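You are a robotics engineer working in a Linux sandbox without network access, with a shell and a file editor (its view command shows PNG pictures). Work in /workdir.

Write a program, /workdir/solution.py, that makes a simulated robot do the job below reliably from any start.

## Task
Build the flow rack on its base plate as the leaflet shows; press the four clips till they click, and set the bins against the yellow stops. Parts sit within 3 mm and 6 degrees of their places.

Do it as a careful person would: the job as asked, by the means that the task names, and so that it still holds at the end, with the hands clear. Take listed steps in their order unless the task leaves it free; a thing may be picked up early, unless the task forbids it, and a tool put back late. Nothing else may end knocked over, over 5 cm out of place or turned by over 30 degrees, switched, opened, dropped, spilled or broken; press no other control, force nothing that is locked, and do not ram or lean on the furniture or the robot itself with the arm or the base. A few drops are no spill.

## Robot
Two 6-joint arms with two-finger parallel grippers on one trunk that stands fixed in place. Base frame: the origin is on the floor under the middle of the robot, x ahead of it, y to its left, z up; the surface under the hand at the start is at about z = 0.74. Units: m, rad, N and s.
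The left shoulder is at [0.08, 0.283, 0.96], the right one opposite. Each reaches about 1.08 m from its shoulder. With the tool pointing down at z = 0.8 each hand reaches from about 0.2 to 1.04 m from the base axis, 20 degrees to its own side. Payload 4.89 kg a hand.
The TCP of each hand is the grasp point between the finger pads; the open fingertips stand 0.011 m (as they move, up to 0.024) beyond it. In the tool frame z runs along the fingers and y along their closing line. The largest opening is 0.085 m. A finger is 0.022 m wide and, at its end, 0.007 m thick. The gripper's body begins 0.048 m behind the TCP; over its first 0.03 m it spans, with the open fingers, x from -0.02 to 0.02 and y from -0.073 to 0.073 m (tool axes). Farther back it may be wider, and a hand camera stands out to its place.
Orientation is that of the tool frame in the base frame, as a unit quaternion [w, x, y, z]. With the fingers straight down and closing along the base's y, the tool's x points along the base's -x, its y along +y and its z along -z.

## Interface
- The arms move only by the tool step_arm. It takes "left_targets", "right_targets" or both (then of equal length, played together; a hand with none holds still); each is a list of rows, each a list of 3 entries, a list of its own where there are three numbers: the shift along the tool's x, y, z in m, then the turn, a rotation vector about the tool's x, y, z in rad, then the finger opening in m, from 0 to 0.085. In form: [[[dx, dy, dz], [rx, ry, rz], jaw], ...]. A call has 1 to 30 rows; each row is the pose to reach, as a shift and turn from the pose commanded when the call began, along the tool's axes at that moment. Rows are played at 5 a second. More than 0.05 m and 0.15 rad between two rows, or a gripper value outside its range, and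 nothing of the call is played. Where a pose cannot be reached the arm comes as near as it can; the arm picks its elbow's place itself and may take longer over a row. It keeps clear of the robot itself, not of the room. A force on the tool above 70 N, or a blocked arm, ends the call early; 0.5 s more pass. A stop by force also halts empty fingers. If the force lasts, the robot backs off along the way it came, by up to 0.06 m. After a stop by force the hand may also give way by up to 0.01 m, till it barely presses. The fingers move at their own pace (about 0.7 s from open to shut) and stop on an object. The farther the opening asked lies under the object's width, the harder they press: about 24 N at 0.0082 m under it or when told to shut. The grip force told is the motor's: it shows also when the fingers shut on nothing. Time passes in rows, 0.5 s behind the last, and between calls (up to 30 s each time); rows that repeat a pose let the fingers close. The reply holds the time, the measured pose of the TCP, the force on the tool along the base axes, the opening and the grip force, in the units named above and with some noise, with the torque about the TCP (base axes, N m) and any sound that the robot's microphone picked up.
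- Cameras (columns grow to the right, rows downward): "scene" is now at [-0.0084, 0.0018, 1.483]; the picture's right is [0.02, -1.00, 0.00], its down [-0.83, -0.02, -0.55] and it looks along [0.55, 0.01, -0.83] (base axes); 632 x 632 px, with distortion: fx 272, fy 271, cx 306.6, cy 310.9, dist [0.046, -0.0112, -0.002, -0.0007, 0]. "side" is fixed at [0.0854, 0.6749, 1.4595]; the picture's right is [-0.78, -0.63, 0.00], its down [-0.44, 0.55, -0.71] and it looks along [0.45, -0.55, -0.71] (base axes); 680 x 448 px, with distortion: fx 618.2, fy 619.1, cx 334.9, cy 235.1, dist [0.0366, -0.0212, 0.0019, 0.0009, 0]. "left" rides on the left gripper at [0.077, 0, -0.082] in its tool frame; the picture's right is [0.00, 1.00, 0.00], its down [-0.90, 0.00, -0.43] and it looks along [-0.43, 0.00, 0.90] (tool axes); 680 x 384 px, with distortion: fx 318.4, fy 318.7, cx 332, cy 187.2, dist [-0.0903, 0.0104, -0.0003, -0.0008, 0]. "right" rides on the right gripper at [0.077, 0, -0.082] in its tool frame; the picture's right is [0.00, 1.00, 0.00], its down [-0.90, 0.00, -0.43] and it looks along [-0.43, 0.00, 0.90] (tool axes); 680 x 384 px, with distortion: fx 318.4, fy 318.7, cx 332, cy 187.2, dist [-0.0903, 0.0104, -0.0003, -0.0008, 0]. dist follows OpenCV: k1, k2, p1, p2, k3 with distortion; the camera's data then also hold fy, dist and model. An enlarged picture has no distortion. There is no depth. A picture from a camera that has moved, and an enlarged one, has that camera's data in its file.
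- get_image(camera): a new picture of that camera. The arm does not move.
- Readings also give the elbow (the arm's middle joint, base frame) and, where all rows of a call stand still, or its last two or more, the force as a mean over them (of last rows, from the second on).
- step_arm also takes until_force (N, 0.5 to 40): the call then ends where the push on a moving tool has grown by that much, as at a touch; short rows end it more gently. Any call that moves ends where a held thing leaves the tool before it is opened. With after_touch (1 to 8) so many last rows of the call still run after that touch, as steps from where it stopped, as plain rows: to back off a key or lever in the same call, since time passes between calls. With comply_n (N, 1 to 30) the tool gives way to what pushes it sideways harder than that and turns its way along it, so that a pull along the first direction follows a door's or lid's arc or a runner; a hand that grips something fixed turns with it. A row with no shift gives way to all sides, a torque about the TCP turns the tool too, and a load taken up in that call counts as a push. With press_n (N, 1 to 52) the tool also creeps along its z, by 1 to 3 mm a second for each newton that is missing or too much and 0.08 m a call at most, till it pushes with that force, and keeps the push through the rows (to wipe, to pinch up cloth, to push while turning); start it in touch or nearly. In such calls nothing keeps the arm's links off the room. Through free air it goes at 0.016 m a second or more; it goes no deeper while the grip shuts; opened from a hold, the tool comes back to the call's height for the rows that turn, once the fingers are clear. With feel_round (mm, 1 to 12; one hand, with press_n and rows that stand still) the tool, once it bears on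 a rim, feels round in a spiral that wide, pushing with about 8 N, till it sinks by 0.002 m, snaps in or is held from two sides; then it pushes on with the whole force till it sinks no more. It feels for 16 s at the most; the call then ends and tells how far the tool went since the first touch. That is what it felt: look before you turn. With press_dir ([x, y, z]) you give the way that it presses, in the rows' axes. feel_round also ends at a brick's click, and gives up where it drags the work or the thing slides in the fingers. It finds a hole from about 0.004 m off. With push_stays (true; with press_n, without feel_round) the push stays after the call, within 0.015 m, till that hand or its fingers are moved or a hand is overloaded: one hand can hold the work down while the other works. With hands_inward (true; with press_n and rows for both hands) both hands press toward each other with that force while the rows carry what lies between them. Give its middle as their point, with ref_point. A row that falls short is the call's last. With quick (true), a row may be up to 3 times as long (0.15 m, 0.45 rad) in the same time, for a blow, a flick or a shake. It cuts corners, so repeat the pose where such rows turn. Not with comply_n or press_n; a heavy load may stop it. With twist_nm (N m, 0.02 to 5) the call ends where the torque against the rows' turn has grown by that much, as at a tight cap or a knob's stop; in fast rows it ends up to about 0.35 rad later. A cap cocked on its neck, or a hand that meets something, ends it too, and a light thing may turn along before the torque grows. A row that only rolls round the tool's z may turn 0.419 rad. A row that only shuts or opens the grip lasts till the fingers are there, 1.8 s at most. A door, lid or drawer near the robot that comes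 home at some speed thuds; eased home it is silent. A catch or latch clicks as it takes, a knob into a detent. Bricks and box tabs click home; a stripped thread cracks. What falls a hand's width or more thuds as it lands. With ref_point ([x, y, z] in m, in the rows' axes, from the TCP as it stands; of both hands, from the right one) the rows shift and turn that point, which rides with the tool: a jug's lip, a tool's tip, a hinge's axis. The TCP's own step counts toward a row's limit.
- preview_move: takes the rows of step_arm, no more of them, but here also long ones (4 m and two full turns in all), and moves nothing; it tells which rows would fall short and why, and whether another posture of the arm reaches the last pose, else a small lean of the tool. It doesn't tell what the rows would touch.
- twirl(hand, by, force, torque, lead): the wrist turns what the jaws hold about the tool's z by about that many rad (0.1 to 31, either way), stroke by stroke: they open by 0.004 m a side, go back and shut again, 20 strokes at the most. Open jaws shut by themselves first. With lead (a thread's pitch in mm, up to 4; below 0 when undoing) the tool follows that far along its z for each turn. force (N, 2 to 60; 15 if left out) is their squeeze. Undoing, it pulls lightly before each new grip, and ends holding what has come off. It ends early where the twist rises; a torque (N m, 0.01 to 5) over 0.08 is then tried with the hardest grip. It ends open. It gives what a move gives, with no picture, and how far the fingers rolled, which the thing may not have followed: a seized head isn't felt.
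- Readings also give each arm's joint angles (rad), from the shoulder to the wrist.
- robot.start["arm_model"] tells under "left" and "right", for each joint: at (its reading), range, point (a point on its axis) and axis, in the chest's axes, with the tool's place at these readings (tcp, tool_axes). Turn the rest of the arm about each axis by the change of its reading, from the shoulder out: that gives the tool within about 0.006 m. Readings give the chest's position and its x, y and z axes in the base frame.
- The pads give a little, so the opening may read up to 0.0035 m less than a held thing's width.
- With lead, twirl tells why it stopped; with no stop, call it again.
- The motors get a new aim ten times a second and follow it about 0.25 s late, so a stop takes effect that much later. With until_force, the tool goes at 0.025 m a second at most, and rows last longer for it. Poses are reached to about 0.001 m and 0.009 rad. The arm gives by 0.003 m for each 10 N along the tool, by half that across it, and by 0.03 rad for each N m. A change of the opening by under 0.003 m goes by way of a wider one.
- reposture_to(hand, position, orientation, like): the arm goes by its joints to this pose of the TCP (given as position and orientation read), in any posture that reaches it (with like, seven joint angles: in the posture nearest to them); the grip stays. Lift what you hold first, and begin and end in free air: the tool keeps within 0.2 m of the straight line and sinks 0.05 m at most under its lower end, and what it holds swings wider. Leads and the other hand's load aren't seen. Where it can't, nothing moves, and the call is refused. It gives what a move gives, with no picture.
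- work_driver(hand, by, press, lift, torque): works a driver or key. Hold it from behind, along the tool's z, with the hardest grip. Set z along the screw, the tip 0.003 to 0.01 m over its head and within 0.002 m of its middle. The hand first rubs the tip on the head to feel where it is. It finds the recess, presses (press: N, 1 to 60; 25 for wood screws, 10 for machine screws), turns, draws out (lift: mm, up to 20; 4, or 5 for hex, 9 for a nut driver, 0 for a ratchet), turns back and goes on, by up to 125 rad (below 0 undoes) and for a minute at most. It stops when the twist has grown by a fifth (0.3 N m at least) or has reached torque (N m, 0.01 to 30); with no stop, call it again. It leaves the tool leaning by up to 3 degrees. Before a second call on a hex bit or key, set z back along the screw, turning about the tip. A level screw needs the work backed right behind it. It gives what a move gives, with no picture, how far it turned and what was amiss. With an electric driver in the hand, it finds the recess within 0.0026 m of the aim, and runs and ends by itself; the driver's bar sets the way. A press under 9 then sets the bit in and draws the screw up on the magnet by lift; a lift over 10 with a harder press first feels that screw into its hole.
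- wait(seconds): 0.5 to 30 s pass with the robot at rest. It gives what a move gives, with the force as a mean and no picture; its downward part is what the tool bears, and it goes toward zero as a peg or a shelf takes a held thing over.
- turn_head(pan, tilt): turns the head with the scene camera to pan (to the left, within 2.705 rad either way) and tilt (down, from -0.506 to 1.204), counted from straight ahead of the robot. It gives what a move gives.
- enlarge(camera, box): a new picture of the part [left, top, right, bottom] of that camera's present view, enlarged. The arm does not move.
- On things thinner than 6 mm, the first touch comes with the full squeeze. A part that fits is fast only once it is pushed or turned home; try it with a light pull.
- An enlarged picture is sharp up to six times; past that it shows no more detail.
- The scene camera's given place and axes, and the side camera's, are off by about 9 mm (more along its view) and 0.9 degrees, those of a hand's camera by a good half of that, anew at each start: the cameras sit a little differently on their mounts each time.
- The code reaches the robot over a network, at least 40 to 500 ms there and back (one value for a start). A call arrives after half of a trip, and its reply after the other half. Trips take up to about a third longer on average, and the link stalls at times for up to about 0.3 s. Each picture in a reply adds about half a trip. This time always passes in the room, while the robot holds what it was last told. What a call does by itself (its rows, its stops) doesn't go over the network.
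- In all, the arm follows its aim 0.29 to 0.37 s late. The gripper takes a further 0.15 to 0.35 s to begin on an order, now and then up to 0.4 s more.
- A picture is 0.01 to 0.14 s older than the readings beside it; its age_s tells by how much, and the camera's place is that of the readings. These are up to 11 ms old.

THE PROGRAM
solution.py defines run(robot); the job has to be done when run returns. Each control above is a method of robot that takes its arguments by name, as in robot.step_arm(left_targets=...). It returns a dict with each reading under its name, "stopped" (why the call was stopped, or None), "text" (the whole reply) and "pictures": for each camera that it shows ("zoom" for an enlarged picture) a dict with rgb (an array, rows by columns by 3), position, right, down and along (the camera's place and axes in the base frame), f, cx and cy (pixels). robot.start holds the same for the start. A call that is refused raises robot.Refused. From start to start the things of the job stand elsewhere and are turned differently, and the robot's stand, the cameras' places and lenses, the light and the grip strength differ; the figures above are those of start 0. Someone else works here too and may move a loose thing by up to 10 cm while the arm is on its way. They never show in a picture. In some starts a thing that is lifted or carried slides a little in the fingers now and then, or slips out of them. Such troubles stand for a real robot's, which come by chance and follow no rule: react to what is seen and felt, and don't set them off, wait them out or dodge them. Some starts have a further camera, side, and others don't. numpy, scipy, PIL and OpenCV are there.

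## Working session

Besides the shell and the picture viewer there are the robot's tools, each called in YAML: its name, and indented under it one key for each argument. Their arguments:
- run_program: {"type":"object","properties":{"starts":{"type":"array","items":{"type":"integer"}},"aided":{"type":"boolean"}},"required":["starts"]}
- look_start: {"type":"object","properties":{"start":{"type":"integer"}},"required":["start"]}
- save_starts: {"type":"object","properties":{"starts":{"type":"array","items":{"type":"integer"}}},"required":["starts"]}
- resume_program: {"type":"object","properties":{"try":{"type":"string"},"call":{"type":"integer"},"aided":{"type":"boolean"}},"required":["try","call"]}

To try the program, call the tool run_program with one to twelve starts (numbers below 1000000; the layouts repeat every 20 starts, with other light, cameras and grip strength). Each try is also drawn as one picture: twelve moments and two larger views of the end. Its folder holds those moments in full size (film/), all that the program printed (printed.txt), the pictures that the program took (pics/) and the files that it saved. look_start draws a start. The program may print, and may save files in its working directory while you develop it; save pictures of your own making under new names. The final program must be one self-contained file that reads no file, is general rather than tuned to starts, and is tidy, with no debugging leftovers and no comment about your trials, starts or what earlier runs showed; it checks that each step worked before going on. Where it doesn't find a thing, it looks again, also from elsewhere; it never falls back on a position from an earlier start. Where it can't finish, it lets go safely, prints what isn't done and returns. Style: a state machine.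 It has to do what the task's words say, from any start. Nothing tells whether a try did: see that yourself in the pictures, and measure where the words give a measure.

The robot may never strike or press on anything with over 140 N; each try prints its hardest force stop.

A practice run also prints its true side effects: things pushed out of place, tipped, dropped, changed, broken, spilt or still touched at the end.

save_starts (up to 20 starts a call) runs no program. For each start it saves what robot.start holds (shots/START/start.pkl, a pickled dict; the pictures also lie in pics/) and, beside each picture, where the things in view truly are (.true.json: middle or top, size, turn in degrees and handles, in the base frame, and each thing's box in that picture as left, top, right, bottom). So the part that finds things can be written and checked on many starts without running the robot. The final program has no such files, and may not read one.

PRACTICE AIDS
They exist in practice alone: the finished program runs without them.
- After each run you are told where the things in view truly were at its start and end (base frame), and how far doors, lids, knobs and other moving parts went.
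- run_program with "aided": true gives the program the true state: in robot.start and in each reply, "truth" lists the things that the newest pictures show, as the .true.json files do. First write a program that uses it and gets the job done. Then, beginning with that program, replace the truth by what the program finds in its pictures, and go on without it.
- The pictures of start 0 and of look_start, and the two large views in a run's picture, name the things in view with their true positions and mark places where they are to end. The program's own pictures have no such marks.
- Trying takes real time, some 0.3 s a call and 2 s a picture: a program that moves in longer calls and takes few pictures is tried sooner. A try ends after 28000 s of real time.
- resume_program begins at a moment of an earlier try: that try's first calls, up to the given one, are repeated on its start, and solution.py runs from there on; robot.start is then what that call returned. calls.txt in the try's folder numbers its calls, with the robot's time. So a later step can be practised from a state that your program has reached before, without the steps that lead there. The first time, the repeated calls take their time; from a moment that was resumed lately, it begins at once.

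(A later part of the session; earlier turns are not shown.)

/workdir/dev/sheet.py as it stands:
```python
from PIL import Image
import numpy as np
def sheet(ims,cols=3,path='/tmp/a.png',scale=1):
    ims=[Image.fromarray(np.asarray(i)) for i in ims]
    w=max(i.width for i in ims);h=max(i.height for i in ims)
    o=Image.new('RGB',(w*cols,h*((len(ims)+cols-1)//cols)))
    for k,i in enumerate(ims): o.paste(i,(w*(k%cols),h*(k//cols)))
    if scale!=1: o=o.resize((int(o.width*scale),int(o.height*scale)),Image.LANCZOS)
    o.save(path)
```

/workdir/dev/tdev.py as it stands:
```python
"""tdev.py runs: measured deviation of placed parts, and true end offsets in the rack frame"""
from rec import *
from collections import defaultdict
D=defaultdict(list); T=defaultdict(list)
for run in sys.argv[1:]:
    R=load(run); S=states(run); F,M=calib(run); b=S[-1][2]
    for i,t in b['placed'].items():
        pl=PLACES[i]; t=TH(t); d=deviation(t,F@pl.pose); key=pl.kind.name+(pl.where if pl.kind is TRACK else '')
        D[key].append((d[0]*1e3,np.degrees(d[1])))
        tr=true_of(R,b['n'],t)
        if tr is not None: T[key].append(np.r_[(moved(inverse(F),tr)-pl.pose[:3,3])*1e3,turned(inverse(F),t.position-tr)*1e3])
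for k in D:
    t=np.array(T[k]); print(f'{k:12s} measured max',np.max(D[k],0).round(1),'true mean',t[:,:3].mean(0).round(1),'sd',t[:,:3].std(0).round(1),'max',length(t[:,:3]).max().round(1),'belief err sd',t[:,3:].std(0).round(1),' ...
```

run_program:
  starts: [128,129,130,131,132,133,134,135]

```text
start 128: the program ran to its end; ended at 1296 s after 562 calls; force stops 0; side effects: none; picture: runs/029_start128/film.png
truly, at the start (base frame, m): long cream post middle [0.564, 0.119, 0.787], turned 166.0 degrees; black pipe saddle middle [0.395, -0.002, 0.762], turned 25.0 degrees; long cream post middle [0.784, -0.276, 0.787], turned -43.0 degrees; black pipe saddle middle [0.545, -0.22, 0.762], turned 144.0 degrees; short blue post middle [0.525, 0.081, 0.775], turned -24.0 degrees; black pipe saddle middle [0.469, -0.022, 0.762], turned 114.0 degrees; short blue post middle [0.62, -0.196, 0.775], turned 56.0 degrees; black pipe saddle middle [0.671, -0.312, 0.762], turned 40.0 degrees; grey pipe rail middle [0.733, -0.07, 0.754], turned 45.0 degrees; grey pipe rail middle [0.768, -0.081, 0.76], turned 45.0 degrees; white glide track middle [0.481, 0.221, 0.759], turned -42.0 degrees; small red bin middle [0.386, 0.102, 0.761], turned 45.0 degrees; white glide track middle [0.833, -0.144, 0.759], turned -50.0 degrees; small yellow bin middle [0.721, -0.234, 0.761], turned 34.0 degrees; green sign middle [0.492, -0.13, 0.766], turned -45.0 degrees; steel pipe clip middle [0.536, -0.044, 0.753], turned -57.0 degrees
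truly, at the end (base frame, m): long cream post middle [0.648, 0.146, 0.795], turned 175.0 degrees; black pipe saddle middle [0.556, 0.054, 0.82], turned -45.0 degrees; long cream post middle [0.768, 0.025, 0.795], turned -3.0 degrees; black pipe saddle middle [0.768, 0.026, 0.845], turned 135.0 degrees; short blue post middle [0.556, 0.054, 0.783], turned -31.0 degrees; black pipe saddle middle [0.648, 0.146, 0.845], turned 135.0 degrees; short blue post middle [0.676, -0.066, 0.783], turned 60.0 degrees; black pipe saddle middle [0.677, -0.066, 0.82], turned -45.0 degrees; grey pipe rail middle [0.618, -0.007, 0.836], turned 135.0 degrees; grey pipe rail middle [0.709, 0.085, 0.861], turned -45.0 degrees; white glide track middle [0.635, 0.063, 0.862], turned -45.0 degrees; small red bin middle [0.596, 0.025, 0.876], turned -45.0 degrees; white glide track middle [0.687, 0.011, 0.862], turned -45.0 degrees; small yellow bin middle [0.648, -0.028, 0.876], turned -45.0 degrees; green sign middle [0.588, -0.035, 0.771], turned 135.0 degrees; steel pipe clip middle [0.677, -0.066, 0.841], turned -45.0 degrees
saddle (back left), grasp: the fingers closed to 31 mm
sign (front slot): the sign is not seen where it was
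sign (front slot): not seen in its place
sign (front slot), grasp: the fingers closed to 60 mm
The flow rack is built.

start 129: the program ran to its end; ended at 1450 s after 569 calls; force stops 0; side effects: none; picture: runs/029_start129/film.png
truly, at the start (base frame, m): long cream post middle [0.493, 0.096, 0.787], turned -39.0 degrees; black pipe saddle middle [0.494, 0.011, 0.762], turned 92.0 degrees; long cream post middle [0.773, -0.263, 0.787], turned -85.0 degrees; black pipe saddle middle [0.636, -0.124, 0.762], turned -152.0 degrees; short blue post middle [0.55, 0.066, 0.775], turned 14.0 degrees; black pipe saddle middle [0.429, 0.061, 0.762], turned -27.0 degrees; short blue post middle [0.701, -0.082, 0.775], turned 165.0 degrees; black pipe saddle middle [0.701, -0.215, 0.762], turned -52.0 degrees; grey pipe rail middle [0.612, 0.216, 0.76], turned 45.0 degrees; grey pipe rail middle [0.778, 0.044, 0.762], turned 127.0 degrees; white glide track middle [0.545, 0.281, 0.759], turned -45.0 degrees; small red bin middle [0.437, 0.156, 0.761], turned 38.0 degrees; white glide track middle [0.967, -0.04, 0.759], turned -39.0 degrees; small yellow bin middle [0.853, -0.147, 0.761], turned 25.0 degrees; green sign middle [0.563, -0.059, 0.766], turned -45.0 degrees; steel pipe clip middle [0.59, 0.029, 0.753], turned -54.0 degrees
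truly, at the end (base frame, m): long cream post middle [0.719, 0.216, 0.795], turned -20.0 degrees; black pipe saddle middle [0.627, 0.125, 0.82], turned 135.0 degrees; long cream post middle [0.839, 0.096, 0.795], turned 142.0 degrees; black pipe saddle middle [0.839, 0.096, 0.845], turned 135.0 degrees; short blue post middle [0.747, 0.004, 0.783], turned -8.0 degrees; black pipe saddle middle [0.719, 0.216, 0.845], turned -45.0 degrees; short blue post middle [0.627, 0.124, 0.783], turned 179.0 degrees; black pipe saddle middle [0.747, 0.005, 0.82], turned -45.0 degrees; grey pipe rail middle [0.778, 0.156, 0.861], turned -45.0 degrees; grey pipe rail middle [0.687, 0.065, 0.836], turned 135.0 degrees; white glide track middle [0.705, 0.134, 0.862], turned -45.0 degrees; small red bin middle [0.666, 0.095, 0.876], turned -46.0 degrees; white glide track middle [0.756, 0.082, 0.862], turned -45.0 degrees; small yellow bin middle [0.717, 0.042, 0.876], turned -45.0 degrees; green sign middle [0.657, 0.035, 0.771], turned 135.0 degrees; steel pipe clip middle [0.839, 0.096, 0.866], turned -45.0 degrees
saddle (back right), grasp: the fingers closed to 30 mm
rail (back), carry: stopped in row 10 (left hand): the held thing left the tool; the commanded pose is now the measured one
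clip (front left), carry: stopped in row 10 (right hand): the held thing left the tool; the commanded pose is now the measured one
clip (front right), carry: stopped in row 19 (right hand): the held thing left the tool; the commanded pose is now the measured one
The flow rack is built.

start 130: the program ran to its end; ended at 786 s after 385 calls; force stops 0; side effects: none; picture: runs/029_start130/film.png
truly, at the start (base frame, m): long cream post middle [0.31, 0.074, 0.787], turned 160.0 degrees; black pipe saddle middle [0.44, 0.029, 0.762], turned 109.0 degrees; long cream post middle [0.61, -0.16, 0.787], turned -20.0 degrees; black pipe saddle middle [0.501, -0.18, 0.762], turned 179.0 degrees; short blue post middle [0.558, -0.045, 0.775], turned -117.0 degrees; black pipe saddle middle [0.389, -0.025, 0.762], turned -59.0 degrees; short blue post middle [0.819, -0.164, 0.775], turned 36.0 degrees; black pipe saddle middle [0.585, -0.224, 0.762], turned 130.0 degrees; grey pipe rail middle [0.53, 0.152, 0.754], turned -135.0 degrees; grey pipe rail middle [0.733, -0.045, 0.76], turned 45.0 degrees; white glide track middle [0.51, 0.289, 0.759], turned -51.0 degrees; small red bin middle [0.384, 0.118, 0.761], turned 28.0 degrees; white glide track middle [0.807, -0.074, 0.759], turned -50.0 degrees; small yellow bin middle [0.692, -0.21, 0.761], turned -109.0 degrees; green sign middle [0.457, -0.095, 0.766], turned -45.0 degrees; steel pipe clip middle [0.459, -0.044, 0.753], turned -121.0 degrees
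truly, at the end (base frame, m): long cream post middle [0.612, 0.181, 0.795], turned 176.0 degrees; black pipe saddle middle [0.732, 0.061, 0.845], turned 136.0 degrees; long cream post middle [0.733, 0.061, 0.795], turned -1.0 degrees; black pipe saddle middle [0.521, 0.089, 0.82], turned 135.0 degrees; short blue post middle [0.521, 0.089, 0.783], turned -91.0 degrees; black pipe saddle middle [0.612, 0.181, 0.845], turned -45.0 degrees; short blue post middle [0.641, -0.031, 0.783], turned 53.0 degrees; black pipe saddle middle [0.641, -0.031, 0.82], turned 135.0 degrees; grey pipe rail middle [0.581, 0.03, 0.836], turned -45.0 degrees; grey pipe rail middle [0.672, 0.121, 0.861], turned 135.0 degrees; white glide track middle [0.65, 0.047, 0.862], turned -45.0 degrees; small red bin middle [0.56, 0.059, 0.876], turned -45.0 degrees; white glide track middle [0.599, 0.099, 0.862], turned -45.0 degrees; small yellow bin middle [0.611, 0.008, 0.876], turned -45.0 degrees; green sign middle [0.552, 0.001, 0.771], turned 135.0 degrees; steel pipe clip middle [0.521, 0.089, 0.841], turned -45.0 degrees
The flow rack is built.

start 131: the program ran to its end; ended at 857 s after 393 calls; force stops 0; side effects: none; picture: runs/029_start131/film.png
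truly, at the start (base frame, m): long cream post middle [0.47, 0.048, 0.787], turned 160.0 degrees; black pipe saddle middle [0.591, -0.017, 0.762], turned 51.0 degrees; long cream post middle [0.476, -0.122, 0.787], turned 4.0 degrees; black pipe saddle middle [0.579, -0.169, 0.762], turned 71.0 degrees; short blue post middle [0.477, 0.141, 0.775], turned -67.0 degrees; black pipe saddle middle [0.403, 0.062, 0.762], turned -44.0 degrees; short blue post middle [0.941, 0.014, 0.775], turned -36.0 degrees; black pipe saddle middle [0.642, -0.227, 0.762], turned 37.0 degrees; grey pipe rail middle [0.705, 0.106, 0.762], turned -137.0 degrees; grey pipe rail middle [0.768, -0.01, 0.76], turned 45.0 degrees; white glide track middle [0.532, 0.335, 0.759], turned -49.0 degrees; small red bin middle [0.394, 0.167, 0.761], turned 52.0 degrees; white glide track middle [0.82, -0.05, 0.759], turned -43.0 degrees; small yellow bin middle [0.711, -0.165, 0.761], turned 38.0 degrees; green sign middle [0.492, -0.059, 0.766], turned -45.0 degrees; steel pipe clip middle [0.536, 0.021, 0.753], turned -51.0 degrees
truly, at the end (base frame, m): long cream post middle [0.648, 0.216, 0.795], turned -179.0 degrees; black pipe saddle middle [0.556, 0.125, 0.82], turned -45.0 degrees; long cream post middle [0.768, 0.096, 0.795], turned 40.0 degrees; black pipe saddle middle [0.768, 0.096, 0.845], turned 135.0 degrees; short blue post middle [0.556, 0.125, 0.783], turned -66.0 degrees; black pipe saddle middle [0.648, 0.216, 0.845], turned -45.0 degrees; short blue post middle [0.676, 0.004, 0.783], turned -148.0 degrees; black pipe saddle middle [0.676, 0.005, 0.82], turned -45.0 degrees; grey pipe rail middle [0.708, 0.156, 0.861], turned 135.0 degrees; grey pipe rail middle [0.615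, 0.066, 0.836], turned 135.0 degrees; white glide track middle [0.686, 0.081, 0.862], turned -45.0 degrees; small red bin middle [0.594, 0.096, 0.876], turned -45.0 degrees; white glide track middle [0.634, 0.134, 0.862], turned -45.0 degrees; small yellow bin middle [0.646, 0.042, 0.876], turned -45.0 degrees; green sign middle [0.587, 0.035, 0.771], turned 135.0 degrees; steel pipe clip middle [0.676, 0.005, 0.841], turned -45.0 degrees
The flow rack is built.

start 132: the program ran to its end; ended at 1138 s after 456 calls; force stops 0; side effects: none; picture: runs/029_start132/film.png
truly, at the start (base frame, m): long cream post middle [0.445, 0.002, 0.787], turned -91.0 degrees; black pipe saddle middle [0.284, -0.187, 0.762], turned -104.0 degrees; long cream post middle [0.335, -0.378, 0.787], turned 160.0 degrees; black pipe saddle middle [0.247, -0.403, 0.762], turned 8.0 degrees; short blue post middle [0.223, -0.283, 0.775], turned 51.0 degrees; black pipe saddle middle [0.267, -0.128, 0.762], turned -99.0 degrees; short blue post middle [0.363, -0.31, 0.775], turned -38.0 degrees; black pipe saddle middle [0.367, -0.442, 0.762], turned -95.0 degrees; grey pipe rail middle [0.486, -0.13, 0.76], turned 0.0 degrees; grey pipe rail middle [0.481, -0.346, 0.762], turned -61.0 degrees; white glide track middle [0.574, -0.042, 0.759], turned -95.0 degrees; small red bin middle [0.351, -0.055, 0.761], turned 16.0 degrees; white glide track middle [0.49, -0.547, 0.759], turned -62.0 degrees; small yellow bin middle [0.348, -0.545, 0.761], turned 1.0 degrees; green sign middle [0.256, -0.29, 0.766], turned -90.0 degrees; steel pipe clip middle [0.356, -0.192, 0.753], turned 14.0 degrees
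truly, at the end (base frame, m): long cream post middle [0.561, -0.205, 0.795], turned -104.0 degrees; black pipe saddle middle [0.561, -0.375, 0.845], turned 90.0 degrees; long cream post middle [0.561, -0.375, 0.795], turned 158.0 degrees; black pipe saddle middle [0.431, -0.375, 0.82], turned -90.0 degrees; short blue post middle [0.431, -0.375, 0.783], turned 7.0 degrees; black pipe saddle middle [0.561, -0.205, 0.845], turned -90.0 degrees; short blue post middle [0.431, -0.205, 0.783], turned -14.0 degrees; black pipe saddle middle [0.432, -0.204, 0.82], turned 90.0 degrees; grey pipe rail middle [0.561, -0.29, 0.861], turned 90.0 degrees; grey pipe rail middle [0.431, -0.291, 0.836], turned -90.0 degrees; white glide track middle [0.493, -0.253, 0.862], turned -90.0 degrees; small red bin middle [0.438, -0.253, 0.876], turned -90.0 degrees; white glide track middle [0.493, -0.327, 0.862], turned -90.0 degrees; small yellow bin middle [0.438, -0.327, 0.876], turned -90.0 degrees; green sign middle [0.39, -0.29, 0.771], turned 90.0 degrees; steel pipe clip middle [0.561, -0.375, 0.866], turned -90.0 degrees
sign (front slot), seat: stopped in row 13 (left hand): the held thing left the tool; the commanded pose is now the measured one
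The flow rack is built.

start 133: the program ran to its end; ended at 988 s after 425 calls; force stops 0; side effects: none; picture: runs/029_start133/film.png
truly, at the start (base frame, m): long cream post middle [0.577, -0.081, 0.787], turned -176.0 degrees; black pipe saddle middle [0.462, -0.104, 0.762], turned -35.0 degrees; long cream post middle [0.813, -0.322, 0.787], turned 131.0 degrees; black pipe saddle middle [0.604, -0.234, 0.762], turned -130.0 degrees; short blue post middle [0.337, 0.044, 0.775], turned -103.0 degrees; black pipe saddle middle [0.408, -0.051, 0.762], turned -155.0 degrees; short blue post middle [0.692, -0.195, 0.775], turned -17.0 degrees; black pipe saddle middle [0.653, -0.309, 0.762], turned 27.0 degrees; grey pipe rail middle [0.577, 0.11, 0.76], turned 45.0 degrees; grey pipe rail middle [0.758, 0.004, 0.762], turned 104.0 degrees; white glide track middle [0.538, 0.186, 0.759], turned 147.0 degrees; small red bin middle [0.423, 0.06, 0.761], turned 48.0 degrees; white glide track middle [0.891, -0.154, 0.759], turned -17.0 degrees; small yellow bin middle [0.753, -0.269, 0.761], turned 49.0 degrees; green sign middle [0.527, -0.165, 0.766], turned -45.0 degrees; steel pipe clip middle [0.514, -0.047, 0.753], turned -12.0 degrees
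truly, at the end (base frame, m): long cream post middle [0.683, 0.11, 0.795], turned -159.0 degrees; black pipe saddle middle [0.683, 0.11, 0.845], turned -45.0 degrees; long cream post middle [0.803, -0.01, 0.795], turned 139.0 degrees; black pipe saddle middle [0.712, -0.102, 0.82], turned 135.0 degrees; short blue post middle [0.591, 0.018, 0.783], turned -110.0 degrees; black pipe saddle middle [0.804, -0.01, 0.845], turned 135.0 degrees; short blue post middle [0.712, -0.102, 0.783], turned -17.0 degrees; black pipe saddle middle [0.592, 0.019, 0.82], turned -45.0 degrees; grey pipe rail middle [0.652, -0.042, 0.836], turned 135.0 degrees; grey pipe rail middle [0.744, 0.05, 0.861], turned 135.0 degrees; white glide track middle [0.67, 0.028, 0.862], turned -45.0 degrees; small red bin middle [0.631, -0.011, 0.876], turned -46.0 degrees; white glide track middle [0.722, -0.024, 0.862], turned -45.0 degrees; small yellow bin middle [0.683, -0.062, 0.876], turned -45.0 degrees; green sign middle [0.622, -0.072, 0.771], turned 135.0 degrees; steel pipe clip middle [0.683, 0.11, 0.866], turned -45.0 degrees
clip (back left), grasp: the fingers closed to 30 mm
The flow rack is built.

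start 134: the program ran to its end; ended at 1058 s after 447 calls; force stops 0; side effects: none; picture: runs/029_start134/film.png
truly, at the start (base frame, m): long cream post middle [0.477, 0.038, 0.787], turned -68.0 degrees; black pipe saddle middle [0.388, -0.037, 0.762], turned -34.0 degrees; long cream post middle [0.823, -0.153, 0.787], turned 176.0 degrees; black pipe saddle middle [0.512, -0.155, 0.762], turned -60.0 degrees; short blue post middle [0.6, -0.158, 0.775], turned -35.0 degrees; black pipe saddle middle [0.32, 0.031, 0.762], turned -17.0 degrees; short blue post middle [0.561, -0.214, 0.775], turned -121.0 degrees; black pipe saddle middle [0.656, -0.315, 0.762], turned 122.0 degrees; grey pipe rail middle [0.506, 0.181, 0.76], turned 45.0 degrees; grey pipe rail middle [0.662, 0.069, 0.762], turned -80.0 degrees; white glide track middle [0.445, 0.242, 0.759], turned 123.0 degrees; small red bin middle [0.351, 0.127, 0.761], turned 42.0 degrees; white glide track middle [0.813, -0.067, 0.759], turned -43.0 degrees; small yellow bin middle [0.674, -0.222, 0.761], turned 42.0 degrees; green sign middle [0.457, -0.095, 0.766], turned -45.0 degrees; steel pipe clip middle [0.567, -0.094, 0.753], turned -63.0 degrees
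truly, at the end (base frame, m): long cream post middle [0.613, 0.181, 0.795], turned -55.0 degrees; black pipe saddle middle [0.613, 0.181, 0.845], turned -45.0 degrees; long cream post middle [0.733, 0.061, 0.795], turned -168.0 degrees; black pipe saddle middle [0.733, 0.061, 0.845], turned -45.0 degrees; short blue post middle [0.521, 0.089, 0.783], turned -20.0 degrees; black pipe saddle middle [0.521, 0.089, 0.82], turned -45.0 degrees; short blue post middle [0.641, -0.031, 0.783], turned -109.0 degrees; black pipe saddle middle [0.641, -0.031, 0.82], turned 135.0 degrees; grey pipe rail middle [0.581, 0.029, 0.836], turned 135.0 degrees; grey pipe rail middle [0.673, 0.12, 0.861], turned -45.0 degrees; white glide track middle [0.651, 0.047, 0.862], turned -45.0 degrees; small red bin middle [0.56, 0.059, 0.876], turned -45.0 degrees; white glide track middle [0.599, 0.098, 0.862], turned -45.0 degrees; small yellow bin middle [0.611, 0.008, 0.876], turned -45.0 degrees; green sign middle [0.552, -0.001, 0.771], turned 135.0 degrees; steel pipe clip middle [0.733, 0.061, 0.866], turned -45.0 degrees
saddle (back left), grasp: the fingers closed to 30 mm
sign (front slot): not seen in its place
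The flow rack is built.

start 135: the program ran to its end; ended at 828 s after 412 calls; force stops 0; side effects: none; picture: runs/029_start135/film.png
truly, at the start (base frame, m): long cream post middle [0.649, -0.079, 0.787], turned -119.0 degrees; black pipe saddle middle [0.397, -0.038, 0.762], turned -23.0 degrees; long cream post middle [0.398, 0.065, 0.787], turned -94.0 degrees; black pipe saddle middle [0.508, -0.156, 0.762], turned 89.0 degrees; short blue post middle [0.456, 0.04, 0.775], turned -38.0 degrees; black pipe saddle middle [0.346, 0.019, 0.762], turned -53.0 degrees; short blue post middle [0.597, -0.123, 0.775], turned 59.0 degrees; black pipe saddle middle [0.565, -0.199, 0.762], turned -16.0 degrees; grey pipe rail middle [0.506, 0.181, 0.76], turned 45.0 degrees; grey pipe rail middle [0.613, 0.09, 0.762], turned -27.0 degrees; white glide track middle [0.483, 0.269, 0.759], turned -43.0 degrees; small red bin middle [0.356, 0.146, 0.761], turned 48.0 degrees; white glide track middle [0.832, -0.088, 0.759], turned -56.0 degrees; small yellow bin middle [0.677, -0.223, 0.761], turned 169.0 degrees; green sign middle [0.457, -0.095, 0.766], turned -45.0 degrees; steel pipe clip middle [0.478, -0.016, 0.753], turned -27.0 degrees
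truly, at the end (base frame, m): long cream post middle [0.612, 0.181, 0.795], turned -95.0 degrees; black pipe saddle middle [0.733, 0.061, 0.845], turned -45.0 degrees; long cream post middle [0.733, 0.061, 0.795], turned -76.0 degrees; black pipe saddle middle [0.641, -0.031, 0.82], turned 135.0 degrees; short blue post middle [0.641, -0.031, 0.783], turned -36.0 degrees; black pipe saddle middle [0.613, 0.181, 0.845], turned -45.0 degrees; short blue post middle [0.521, 0.089, 0.783], turned 77.0 degrees; black pipe saddle middle [0.521, 0.089, 0.82], turned -45.0 degrees; grey pipe rail middle [0.672, 0.121, 0.861], turned 135.0 degrees; grey pipe rail middle [0.582, 0.029, 0.836], turned -45.0 degrees; white glide track middle [0.599, 0.099, 0.862], turned -45.0 degrees; small red bin middle [0.56, 0.059, 0.876], turned -45.0 degrees; white glide track middle [0.652, 0.046, 0.862], turned -45.0 degrees; small yellow bin middle [0.612, 0.007, 0.876], turned -45.0 degrees; green sign middle [0.552, 0.0, 0.771], turned 135.0 degrees; steel pipe clip middle [0.613, 0.181, 0.866], turned -45.0 degrees
blue post (front right), carry: stopped in row 8 (left hand): the held thing left the tool; the commanded pose is now the measured one
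The flow rack is built.
```

```bash
cd /workdir && ls runs/029_start128 runs/029_start128/film; cat runs/029_start128/printed.txt; ls runs/029_start128/pics | wc -l; grep -rl "truly, at the end" runs | head -3; cp solution.py dev/solution_029.py; tail -c 1500 runs/029_start128/calls.txt
```

```text
runs/029_start128:
calls.txt
film
film.png
pics
printed.txt
solution.py

runs/029_start128/film:
00_0s.png
01_38s.png
02_82s.png
03_146s.png
04_210s.png
05_298s.png
06_417s.png
07_591s.png
08_820s.png
09_964s.png
10_1129s.png
11_1296s.png
saddle (back left), grasp: the fingers closed to 31 mm
sign (front slot): the sign is not seen where it was
sign (front slot): not seen in its place
sign (front slot), grasp: the fingers closed to 60 mm
The flow rack is built.
210
s step_arm
498 1130.5 s enlarge
499 1130.7 s preview_move
500 1134.6 s step_arm
501 1138.5 s step_arm
502 1138.6 s enlarge
503 1143.3 s preview_move
504 1143.4 s preview_move
505 1143.5 s preview_move
506 1148.2 s step_arm
507 1148.3 s enlarge
508 1150.3 s step_arm
509 1155.7 s step_arm
510 1157.4 s step_arm
511 1158.4 s step_arm
512 1160.4 s step_arm
513 1160.4 s preview_move
514 1163.2 s step_arm
515 1163.4 s preview_move
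516 1167.3 s step_arm
517 1171.2 s step_arm
518 1172.9 s step_arm
519 1173.0 s enlarge
520 1173.2 s preview_move
521 1176.7 s step_arm
522 1176.8 s enlarge
523 1177.0 s preview_move
524 1179.7 s step_arm
525 1179.7 s enlarge
526 1208.2 s preview_move
527 1212.5 s step_arm
528 1212.6 s enlarge
529 1212.8 s preview_move
530 1217.1 s step_arm
531 1217.2 s enlarge
532 1223.1 s preview_move
533 1223.2 s preview_move
534 1223.3 s preview_move
535 1229.2 s step_arm
536 1229.2 s enlarge
537 1230.7 s step_arm
538 1236.0 s step_arm
539 1237.7 s step_arm
540 1237.8 s preview_move
541 1241.9 s step_arm
542 1242.0 s enlarge
543 1245.9 s step_arm
544 1249.0 s step_arm
545 1251.2 s step_arm
546 1256.7 s step_arm
547 1259.2 s step_arm
548 1259.2 s enlarge
549 1259.6 s preview_move
550 1264.7 s step_arm
551 1269.6 s step_arm
552 1269.7 s preview_move
553 1274.4 s step_arm
554 1278.9 s step_arm
555 1280.8 s step_arm
556 1280.9 s enlarge
557 1281.1 s preview_move
558 1284.2 s step_arm
559 1284.3 s enlarge
560 1285.1 s preview_move
561 1290.6 s step_arm
562 1295.7 s step_arm
```

View /workdir/runs/029_start128/film.png

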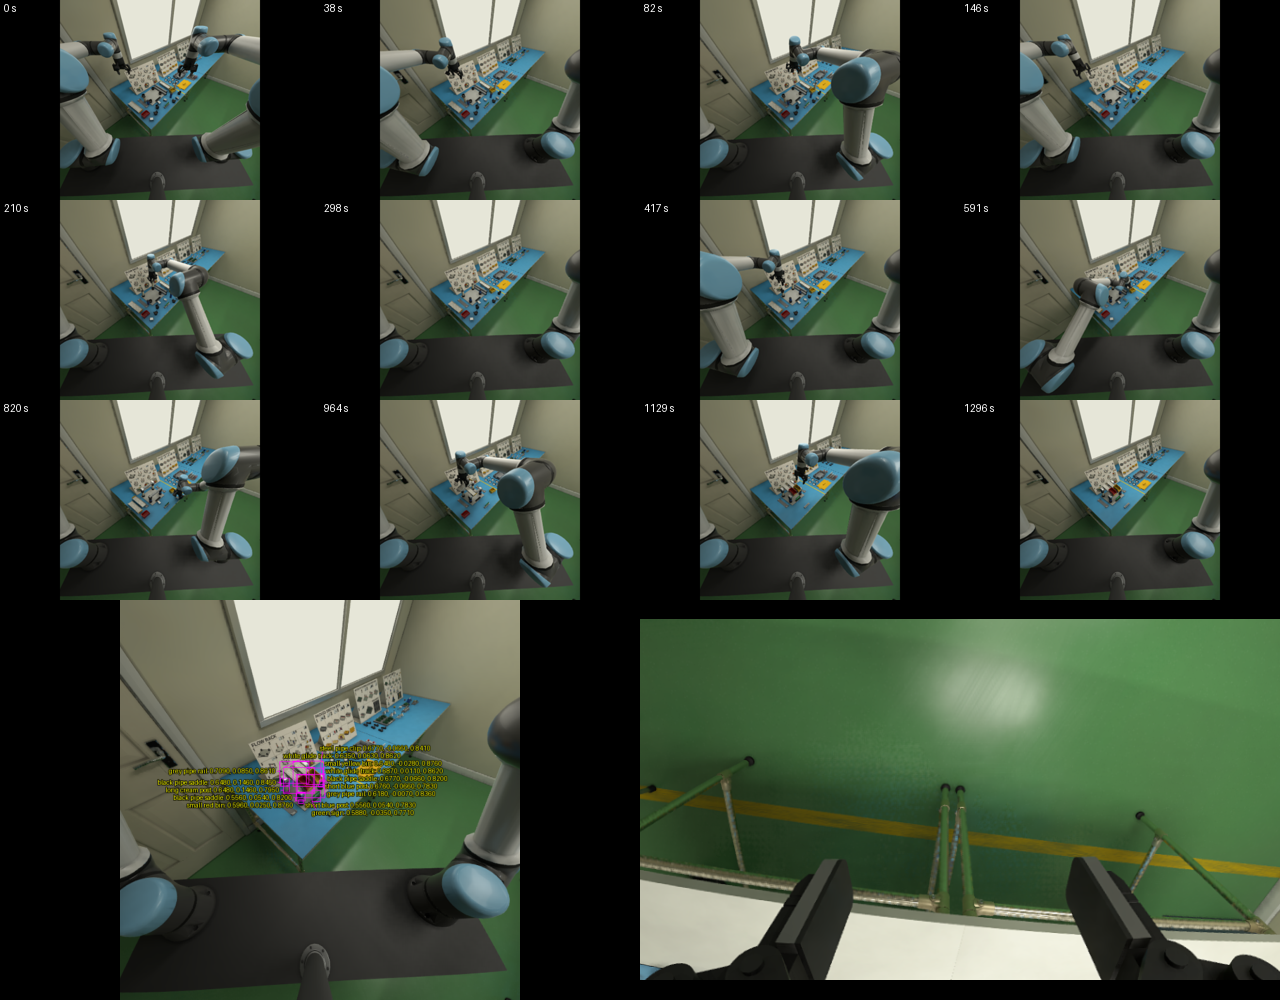

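```bash
cd /workdir/dev && ls ../runs/029_start128/pics | tail -30 | tr '\n' ' '; cat > ends.py <<'EOF'
"""ends.py RUNPREFIX : last picture of each run ; ends.py RUN k : last k pictures of a run"""
import sys,glob,cv2
from sheet import sheet
def im(f,t,w=450):
    i=cv2.imread(f)[...,::-1].copy(); i=cv2.resize(i,(w,int(i.shape[0]*w/i.shape[1])),interpolation=cv2.INTER_AREA); cv2.putText(i,t,(5,20),0,0.6,(255,255,0),2); return i
if len(sys.argv)==2: ims=[im(sorted(glob.glob(d+'/pics/*.png'))[-1],d.split('start')[-1]) for d in sorted(glob.glob(f'/workdir/runs/{sys.argv[1]}*'))]
else:
    fs=sorted(glob.glob(f'/workdir/runs/{sys.argv[1]}/pics/*.png'))
    fs=fs[-int(sys.argv[2]):] if len(sys.argv)==3 else [f for f in fs if int(sys.argv[2])<=int(f.split('/')[-1].split('_')[0])<=int(sys.argv[3])]
    ims=[im(f,f.split('/')[-1][:3],340 if len(fs)>9 else 450) for f in fs]
sheet(ims,4 if len(ims)>9 else 3,'/tmp/a.png')
EOF
python3 ends.py 029; cp /tmp/a.png /tmp/b.png; python3 ends.py 029_start128 16
```

```text
540_zoom.json 540_zoom.png 546_zoom.json 546_zoom.png 552_zoom.json 552_zoom.png 556_zoom.json 556_zoom.png 561_zoom.json 561_zoom.png 573_zoom.json 573_zoom.png 576_zoom.json 576_zoom.png 579_zoom.json 579_zoom.png 583_zoom.json 583_zoom.png 586_zoom.json 586_zoom.png 591_zoom.json 591_zoom.png 597_zoom.json 597_zoom.png 603_zoom.json 603_zoom.png 612_zoom.json 612_zoom.png 615_zoom.json 615_zoom.png 
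```

View /tmp/b.png

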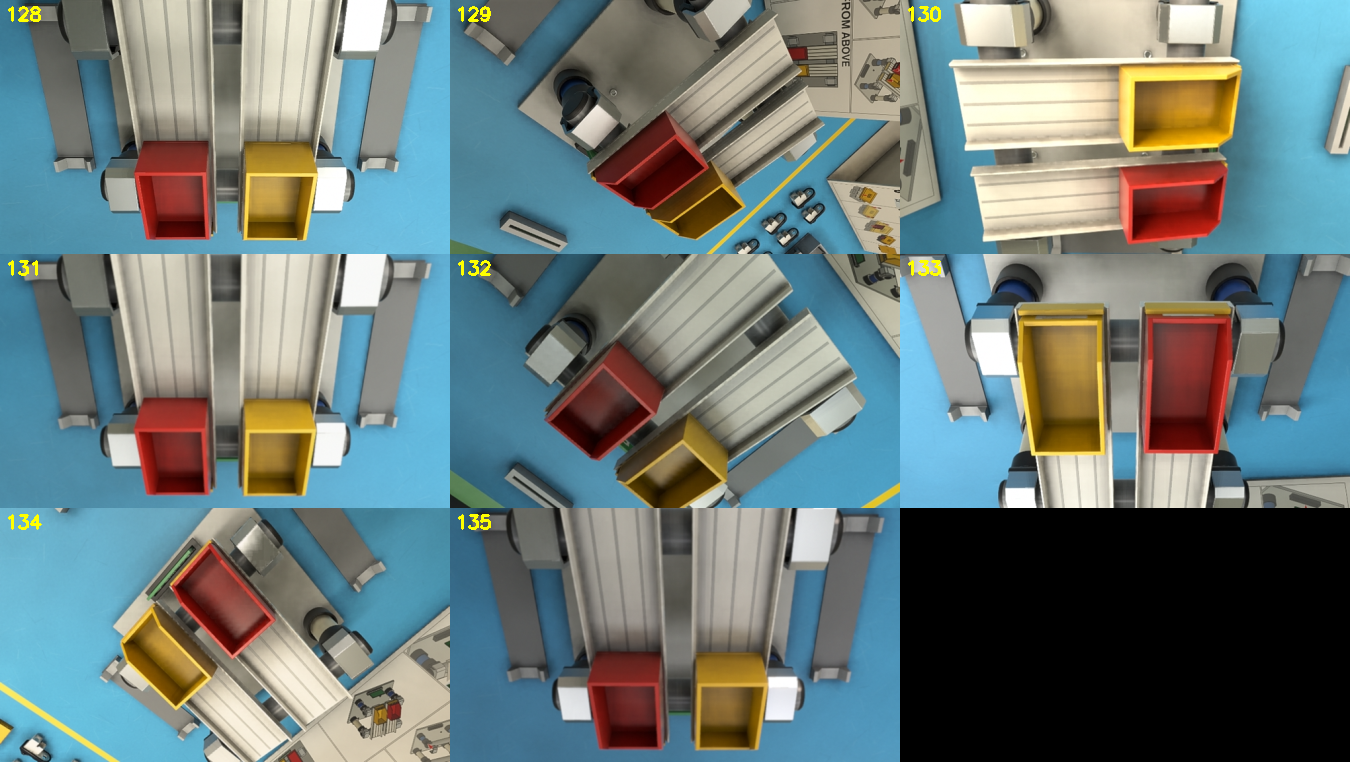

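View /tmp/a.png

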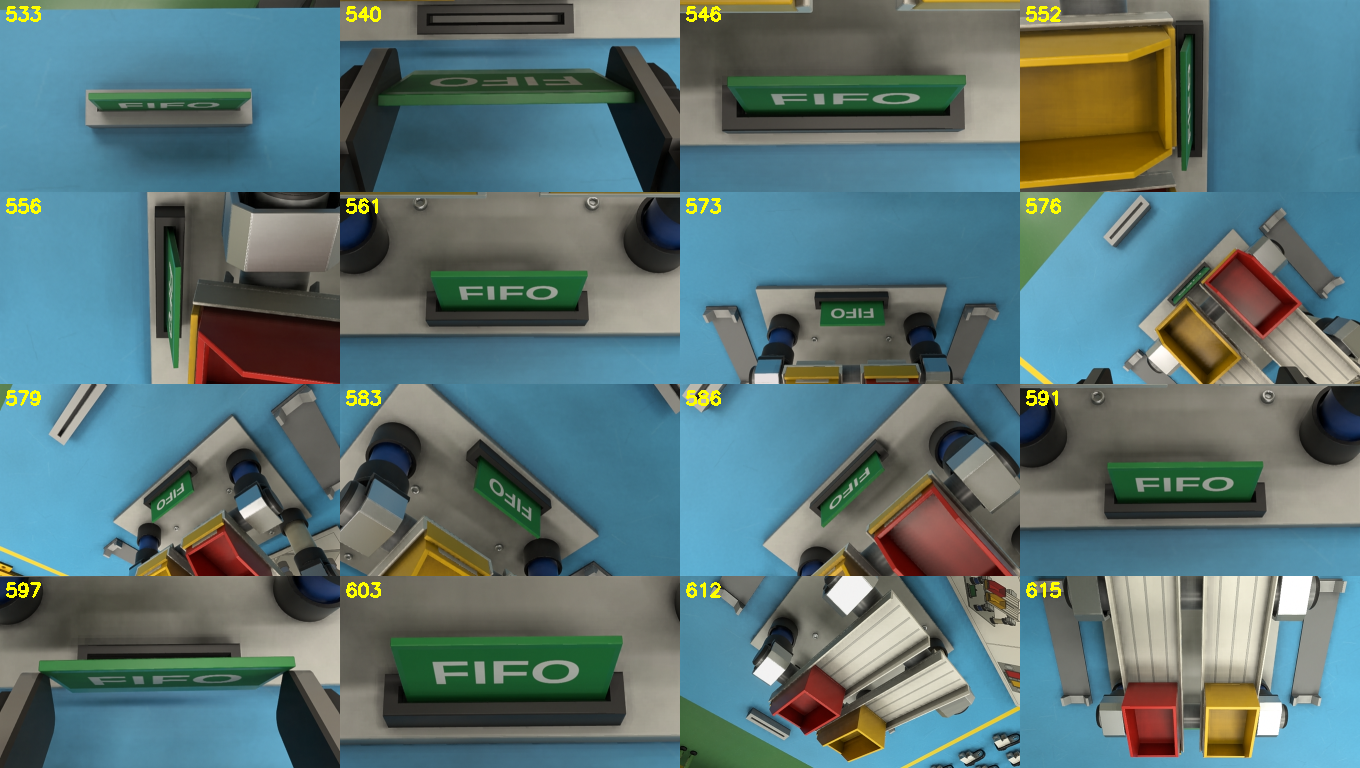

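```bash
cd /workdir/dev && cat > chk.py <<'EOF'
"""stdin lines: start, sign's start yaw, 4 posts xy, 2 rails xy, track xy, red xy, track xy, yellow xy, sign xy (mm)"""
import sys,numpy as np
W=[[(65,0),(-65,0)]]*2+[[(-2.64,36.1),(-2.64,-36.1)],[(-58.3,36.1)],[(-2.64,36.1),(-2.64,-36.1)],[(-58.3,-36.1)],[(-106,0)]]
for l in sys.stdin:
    v=[float(x) for x in l.split()]; a=np.radians(v[1]+90); p=np.array(v[2:]).reshape(-1,2)
    q=(p[4:]-p[:4].mean(0))@np.array([[np.cos(a),-np.sin(a)],[np.sin(a),np.cos(a)]])
    e=[np.linalg.norm(np.array(w)-x,axis=1).min() for w,x in zip(W,q)]
    print(int(v[0]),'rails %.1f %.1f  track %.1f red %.1f track %.1f yellow %.1f sign %.1f'%tuple(e))
EOF
python3 chk.py <<'EOF'
128 -45 648 146 768 25 556 54 676 -66  618 -7 709 85 635 63 596 25 687 11 648 -28 588 -35
129 -45 719 216 839 96 747 4 627 124  778 156 687 65 705 134 666 95 756 82 717 42 657 35
130 -45 612 181 733 61 521 89 641 -31  581 30 672 121 650 47 560 59 599 99 611 8 552 1
131 -45 648 216 768 96 556 125 676 4  708 156 615 66 686 81 594 96 634 134 646 42 587 35
132 -90 561 -205 561 -375 431 -375 431 -205  561 -290 431 -291 493 -253 438 -253 493 -327 438 -327 390 -290
133 -45 683 110 803 -10 591 18 712 -102  652 -42 744 50 670 28 631 -11 722 -24 683 -62 622 -72
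134 -45 613 181 733 61 521 89 641 -31  581 29 673 120 651 47 560 59 599 98 611 8 552 -1
135 -45 612 181 733 61 641 -31 521 89  672 121 582 29 599 99 560 59 652 46 612 7 552 0
EOF
```

```text
128 rails 2.1 1.3  track 0.6 red 1.2 track 1.9 yellow 2.0 sign 1.0
129 rails 1.0 1.0  track 0.7 red 0.7 track 0.9 yellow 1.3 sign 1.0
130 rails 1.0 0.7  track 0.7 red 0.3 track 0.5 yellow 0.3 sign 1.0
131 rails 0.2 2.0  track 1.9 red 1.9 track 0.6 yellow 1.5 sign 0.3
132 rails 0.0 1.0  track 1.0 red 0.9 track 1.0 yellow 0.9 sign 0.0
133 rails 0.7 0.8  track 0.4 red 0.9 track 1.2 yellow 1.6 sign 1.1
134 rails 0.1 1.0  track 0.7 red 0.4 track 0.9 yellow 0.4 sign 1.0
135 rails 0.7 1.2  track 0.5 red 0.3 track 2.3 yellow 1.6 sign 0.2
```

```bash
cd /workdir/dev && OMP_NUM_THREADS=1 python3 tdev.py $(cd ../runs; ls -d 027_* 026_* 2>/dev/null | while read d; do [ -f $d/states.pkl ] && echo $d; done) 2>&1 | tail -14; cat tseat.py; cat ../src/z_dev.py
```

```text
cream post   measured max [0.9 0. ] true mean [ 0.1  0.1 -0.2] sd [0.5 0.4 0.6] max 1.2 belief err sd [0.5 0.4 0.6] mean [-0.2 -0.   0.2]
blue post    measured max [0.8 0. ] true mean [0.2 0.1 0.3] sd [0.4 0.4 0.6] max 1.6 belief err sd [0.5 0.5 0.6] mean [-0.3  0.  -0.3]
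saddle       measured max [1.2 0.5] true mean [0.2 0.  0.3] sd [0.4 0.4 0.6] max 1.6 belief err sd [0.5 0.4 0.6] mean [-0.1  0.  -0.3]
rail         measured max [1.4 0. ] true mean [ 0.4 -0.2  0.3] sd [0.4 0.6 0.6] max 2.0 belief err sd [0.6 0.6 0.6] mean [-0.3  0.2 -0.3]
clip         measured max [0. 0.] true mean [0.1 0.  0.6] sd [0.4 0.5 0.6] max 1.8 belief err sd [0.4 0.5 0.6] mean [-0.1 -0.  -0.6]
trackright   measured max [1.3 0.6] true mean [-0.3  0.   0.1] sd [0.3 0.5 0.6] max 1.6 belief err sd [0.4 0.5 0.6] mean [0.7 0.3 0. ]
trackleft    measured max [1.  0.4] true mean [-0.2 -0.1  0.1] sd [0.4 0.3 0.6] max 1.3 belief err sd [0.6 0.3 0.6] mean [ 0.3  0.  -0. ]
yellow bin   measured max [1.5 0.6] true mean [0.2 0.2 0.3] sd [0.6 0.7 0.6] max 1.9 belief err sd [0.5 0.5 0.6] mean [-0.1  0.1 -0.3]
red bin      measured max [1.7 0.5] true mean [-0.1  0.3  0.3] sd [0.7 0.4 0.6] max 2.0 belief err sd [0.5 0.4 0.6] mean [-0.   0.1 -0.3]
sign         measured max [1.1 3.8] true mean [0.1 0.2 0.3] sd [0.6 0.4 0.6] max 1.5 belief err sd [0.4 0.4 0.6] mean [ 0.3 -0.1 -0.3]
"""tseat.py kind runs: believed load against the truth at each align, rack frame"""
from rec import *
for run in sys.argv[2:]:
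    R=load(run); S=states(run); F,M=calib(run); print(run)
    loc=lambda v:(turned(inverse(F),v)*1e3).round(1)
    for k,(nm,a,b) in enumerate(S):
        if nm=='align' and b['load'] and sys.argv[1] in b['load'][0] and b['plan']['to_place']:
            t=TH(b['load']); t=t.at(b['tool']@t.pose); tr=true_of(R,b['n'],t,.05)
            pl=PLACES[b['place']]; c=pl.carrier and TH(b['placed'][PLACES.index(pl.carrier)]); ct=c and true_of(R,b['n'],c)
            n=next(n for n in range(b['n']+1,len(R)) if R[n][2].get('stopped')); r=R[n][2]; T=tool(r,b['side'])
            L=T@TH(b['load']).pose
            print(' ',b['n'],b['side'][0],'load err',tr is not None and loc(t.position-tr),'carrier err',c and loc(c.position-ct),'stop',loc(L[:3,3]-b['plan']['put_part'][:3,3]),np.degrees(turned(inverse(F),rotvec_of(L@inverse(b['plan']['put_part'])))).round(1),'F',turned(inverse(F),np.array(r[b['side']+'_ft_force'])).round(),S[k+2][0])


# ------------------------------------------------------------------ DEV ONLY (never in the final file)
import pickle as _pickle, time as _time, traceback as _traceback, copy as _copy

def _pack(reply):
    out = {k: v for k, v in reply.items() if k != 'pictures'}
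    out['pictures'] = {c: {**p, 'rgb': cv2.imencode('.png', p['rgb'], [cv2.IMWRITE_PNG_COMPRESSION, 1])[1]} for c, p in (reply.get('pictures') or {}).items()}
    return out

class _Recorder:
    def __init__(self, robot):
        self._r = robot; self.start = robot.start; self.Refused = robot.Refused
        self.n = 0; self.t = 0.0; self.last = robot.start
        self._f = open('rec.pkl', 'wb'); _pickle.dump(('start', {}, _pack(robot.start)), self._f)
    def __getattr__(self, name):
        def call(**kw):
            self.n += 1
            try:
                reply = getattr(self._r, name)(**kw)
            except self.Refused as e:
                _pickle.dump((name, kw, str(e)), self._f); raise
            self.t = reply.get('t', self.t); self.last = reply
            _pickle.dump((name, kw, _pack(reply)), self._f); self._f.flush()
            return reply
        return call

def _mm(v): return np.round(np.asarray(v) * 1000, 1).tolist()
def _dp(a, b):
    s = inverse(a) @ b
    return f"{_mm(s[:3, 3])} {np.degrees(rotvec_of(s)).round(1).tolist()}"

def _instrument(job, log):
    rob = job.robot
    th = lambda t: t and (t.kind.name, t.pose.copy(), t.score)
    states = []
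    def snap():
        b, p = job.bench, job.plan
        return dict(n=rob.n, side=job.arm.side, tool=job.arm.pose, load=th(job.load), place=job.place and PLACES.index(job.place),
          loose=b and [th(t) for t in b.loose], placed=b and {PLACES.index(q): th(t) for q, t in b.placed.items()}, leaflet=b and th(b.leaflet),
          plan=isinstance(p, Plan) and dict(part=th(p.part), hold=p.hold.pose, width=p.hold.width, pick=p.pick.tool, put=p.put.tool, put_part=p.put.part_pose, to_place=bool(p.target.place)))
    job._states = states
    def wrap(name):
        fn = getattr(job, name)
        def state():
            c0, n0, t0, place, load0, part0 = _time.process_time(), rob.n, rob.t, job.place, job.load, job.plan and job.plan.part
            nxt = None; before = snap()
            try:
                nxt = fn(); return nxt
            except Exception as e:
                nxt = f"!!{type(e).__name__}: {str(e)[:160]}"; raise
            finally:
                states.append((name, before, snap()))
                x = ''; b = job.bench; p = job.plan
                try:
                    if name in ('find_plate', 'calibrate') and b:
                        x = f"plate {_mm(b.frame[:3, 3])} {np.degrees(heading_of(b.frame)):.2f} s{b.plate.score:.2f} " + ' '.join(_dp(np.eye(4), a.mount) for a in job.arms)
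                    if name in ('survey', 'search'):
                        x = f"lack {[(k.name, n) for k, n in b.lacking().items()]} " + (' '.join(f"{t.kind.name[:3]}{t.score:.2f}" for t in b.loose) if name == 'survey' else '')
                    if name == 'choose' and nxt is State.APPROACH:
                        tl = lambda s: int(round(np.degrees(np.arccos(-s.tool[2, 2].clip(-1, 1)))))
                        x = f"{p.arm.side} {p.part.kind.name} at {_mm(p.part.position)} -> {p.target.place or _mm(p.put.part_pose[:3, 3])} h{p.hold.cost} w{p.hold.width * 1000:.0f} tilt {tl(p.pick)}/{tl(p.put)} gap {(p.pick.jaw - p.hold.width) * 500:.1f}/{(p.put.jaw - p.hold.width) * 500:.1f}"
                    if name == 'choose' and nxt is State.SHOVE: x = f"{p.arm.side} {p.part.kind.name} at {_mm(p.part.position)} -> {_mm(p.goal.position)}"
                    if name == 'approach': x = f"s{part0.score:.2f}->{p.part.score:.2f} {_mm(p.part.position - part0.position)}"
                    if name == 'grasp': x = f"w{job.arm.width * 1000:.1f}"
                    if name == 'align' and job.load: x = f"inhand {'SLID ' if job.load is not load0 else ''}{_mm((inverse(job.arm.pose) @ _LAST[0].pose - load0.pose)[:3, 3])} {np.degrees(rotvec_of(inverse(job.arm.pose) @ _LAST[0].pose @ inverse(load0.pose))).round(1).tolist()} s{_LAST[0].score:.2f}"
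                    if name == 'seat' and job.load: x = f"off {_dp(p.put.part_pose, job.arm.pose @ job.load.pose)} F{job.arm.reading('ft_force').round(1).tolist()} click {job.arm.clicked}"
                    if name == 'verify' and place.kind is not CLIP: x = f"s{_LAST[0].score:.2f} {_dp(b.frame @ place.pose, _LAST[0].pose)}"
                    if name == 'inspect': x = ' '.join(f"{t.kind.name[:3]}{t.score:.2f}/{deviation(t, b.frame @ q.pose)[0] * 1000:.1f}" for q, t in b.placed.items())
                except Exception as e:
                    x = f'log error {e!r}'
                log(f"#{n0:<4}{t0:6.0f}+{rob.t - t0:<3.0f} c{_time.process_time() - c0:<4.1f} {name:9}{str(place) + ' ' if name == 'choose' else ''}{'' if isinstance(nxt, State) and nxt.value == State[name.upper()].value + 1 else '>' + getattr(nxt, 'name', str(nxt)) + ' '}{x}")
        setattr(job, name, state)
    plain = job.examine
    def examine(guess, views=()):
        n, n0 = len(job.bench.loose), rob.n; plain(guess, views); t = job.bench.loose[-1] if len(job.bench.loose) > n else _LAST[0]
        log(f"#{n0:<4}  examine {guess.kind.name} s{guess.score:.2f} {'OK' if len(job.bench.loose) > n else 'no'} s{t.score:.2f} {_mm(t.position)} up {turned(inverse(t.pose), Z).round(2).tolist()}")
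    job.examine = examine
    for s in State:
        if s is not State.END: wrap(s.name.lower())

_LAST = [None]
_best_fit = best_fit
def best_fit(*a, **k):
    _LAST[0] = _best_fit(*a, **k); return _LAST[0]

_DROPS = 0.0

def _add_drops(job, log):
    rng = np.random.default_rng(int(job.robot.start['pictures']['scene']['rgb'].sum()))
    chosen = {p for p in PLACES if rng.random() < _DROPS or p.kind is SIGN}
    plain, withdraw = job.carry, job.withdraw
    def carry():
        if job.plan.target.place not in chosen or job.plan.pick.way_in: return plain()
        chosen.discard(job.place); arm = job.arm
        route = job.way_to(job.put_tool(job.plan.target.way_in[0] + HOVER), arm)
        if not route: return plain()
        k = int(rng.integers(5, 19)); tools = (route + [route[-1]] * 25)[:k + 3]
        rows = arm.rows(tools)
        for row in rows[arm.side + '_targets'][k:]: row[2] = min(arm.width + 5 * MM, OPEN)
        arm.reply = job.robot.step_arm(**rows); arm.aim = arm.pose; arm.jaw = rows[arm.side + '_targets'][-1][2]
        arm.follow([arm.aim]); arm.set_jaw(max(job.plan.hold.width - SQUEEZE, 0))
        raise Halted(f'DROP {job.place} row {k}/{len(route)} at {_mm(moved(inverse(job.bench.frame), arm.pose[:3, 3]))}')
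    def skip():
        if job.bench and job.place and PLACES.index(job.place) >= 10 and job.place.kind is not TRACK:
            log(f'GAVE UP {job.place}'); job.let_go()
            w = job.bench.wanted(job.place); job.bench.placed[job.place] = w.at(shifted(w.pose, 5 * Y)); return State.CHOOSE
        return withdraw()
    job.carry, job.withdraw = carry, skip

def run(robot):
    job = Job(_Recorder(robot)); f = open('log.txt', 'w')
    if _DROPS < 0:
        plain = job.release
        job.release = lambda: State.PRESS if (s := plain()) is State.VERIFY and job.place.tight else s
    if _DROPS > 0: _add_drops(job, lambda s: print(s, file=f, flush=True))
    _instrument(job, lambda s: print(s, file=f, flush=True))
    try:
        job.run()
    except Exception:
        _traceback.print_exc(file=f); f.flush(); print(_traceback.format_exc()[-700:])
    _pickle.dump(job._states, open('states.pkl', 'wb'))
    if job.bench: np.save('frame.npy', job.bench.frame)
```

```bash
cd /workdir/runs/029_start135 && ls pics | head -8 | tr '\n' ' '; cat pics/$(ls pics | grep json | sed -n 9p); echo; grep -c enlarge calls.txt; ls pics/*zoom.png | wc -l
```

```text
000_left.json 000_left.png 000_right.json 000_right.png 000_scene.json 000_scene.png 000_side.json 000_side.png {"position": [0.5453, -0.019, 1.1471], "right": [0.5167, 0.8561, -0.0084], "down": [0.8354, -0.5019, 0.2238], "along": [0.1874, -0.1227, -0.9746], "f": 461.9, "cx": 188.3, "cy": 294.9, "age_s": 0.132}
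77
77
```

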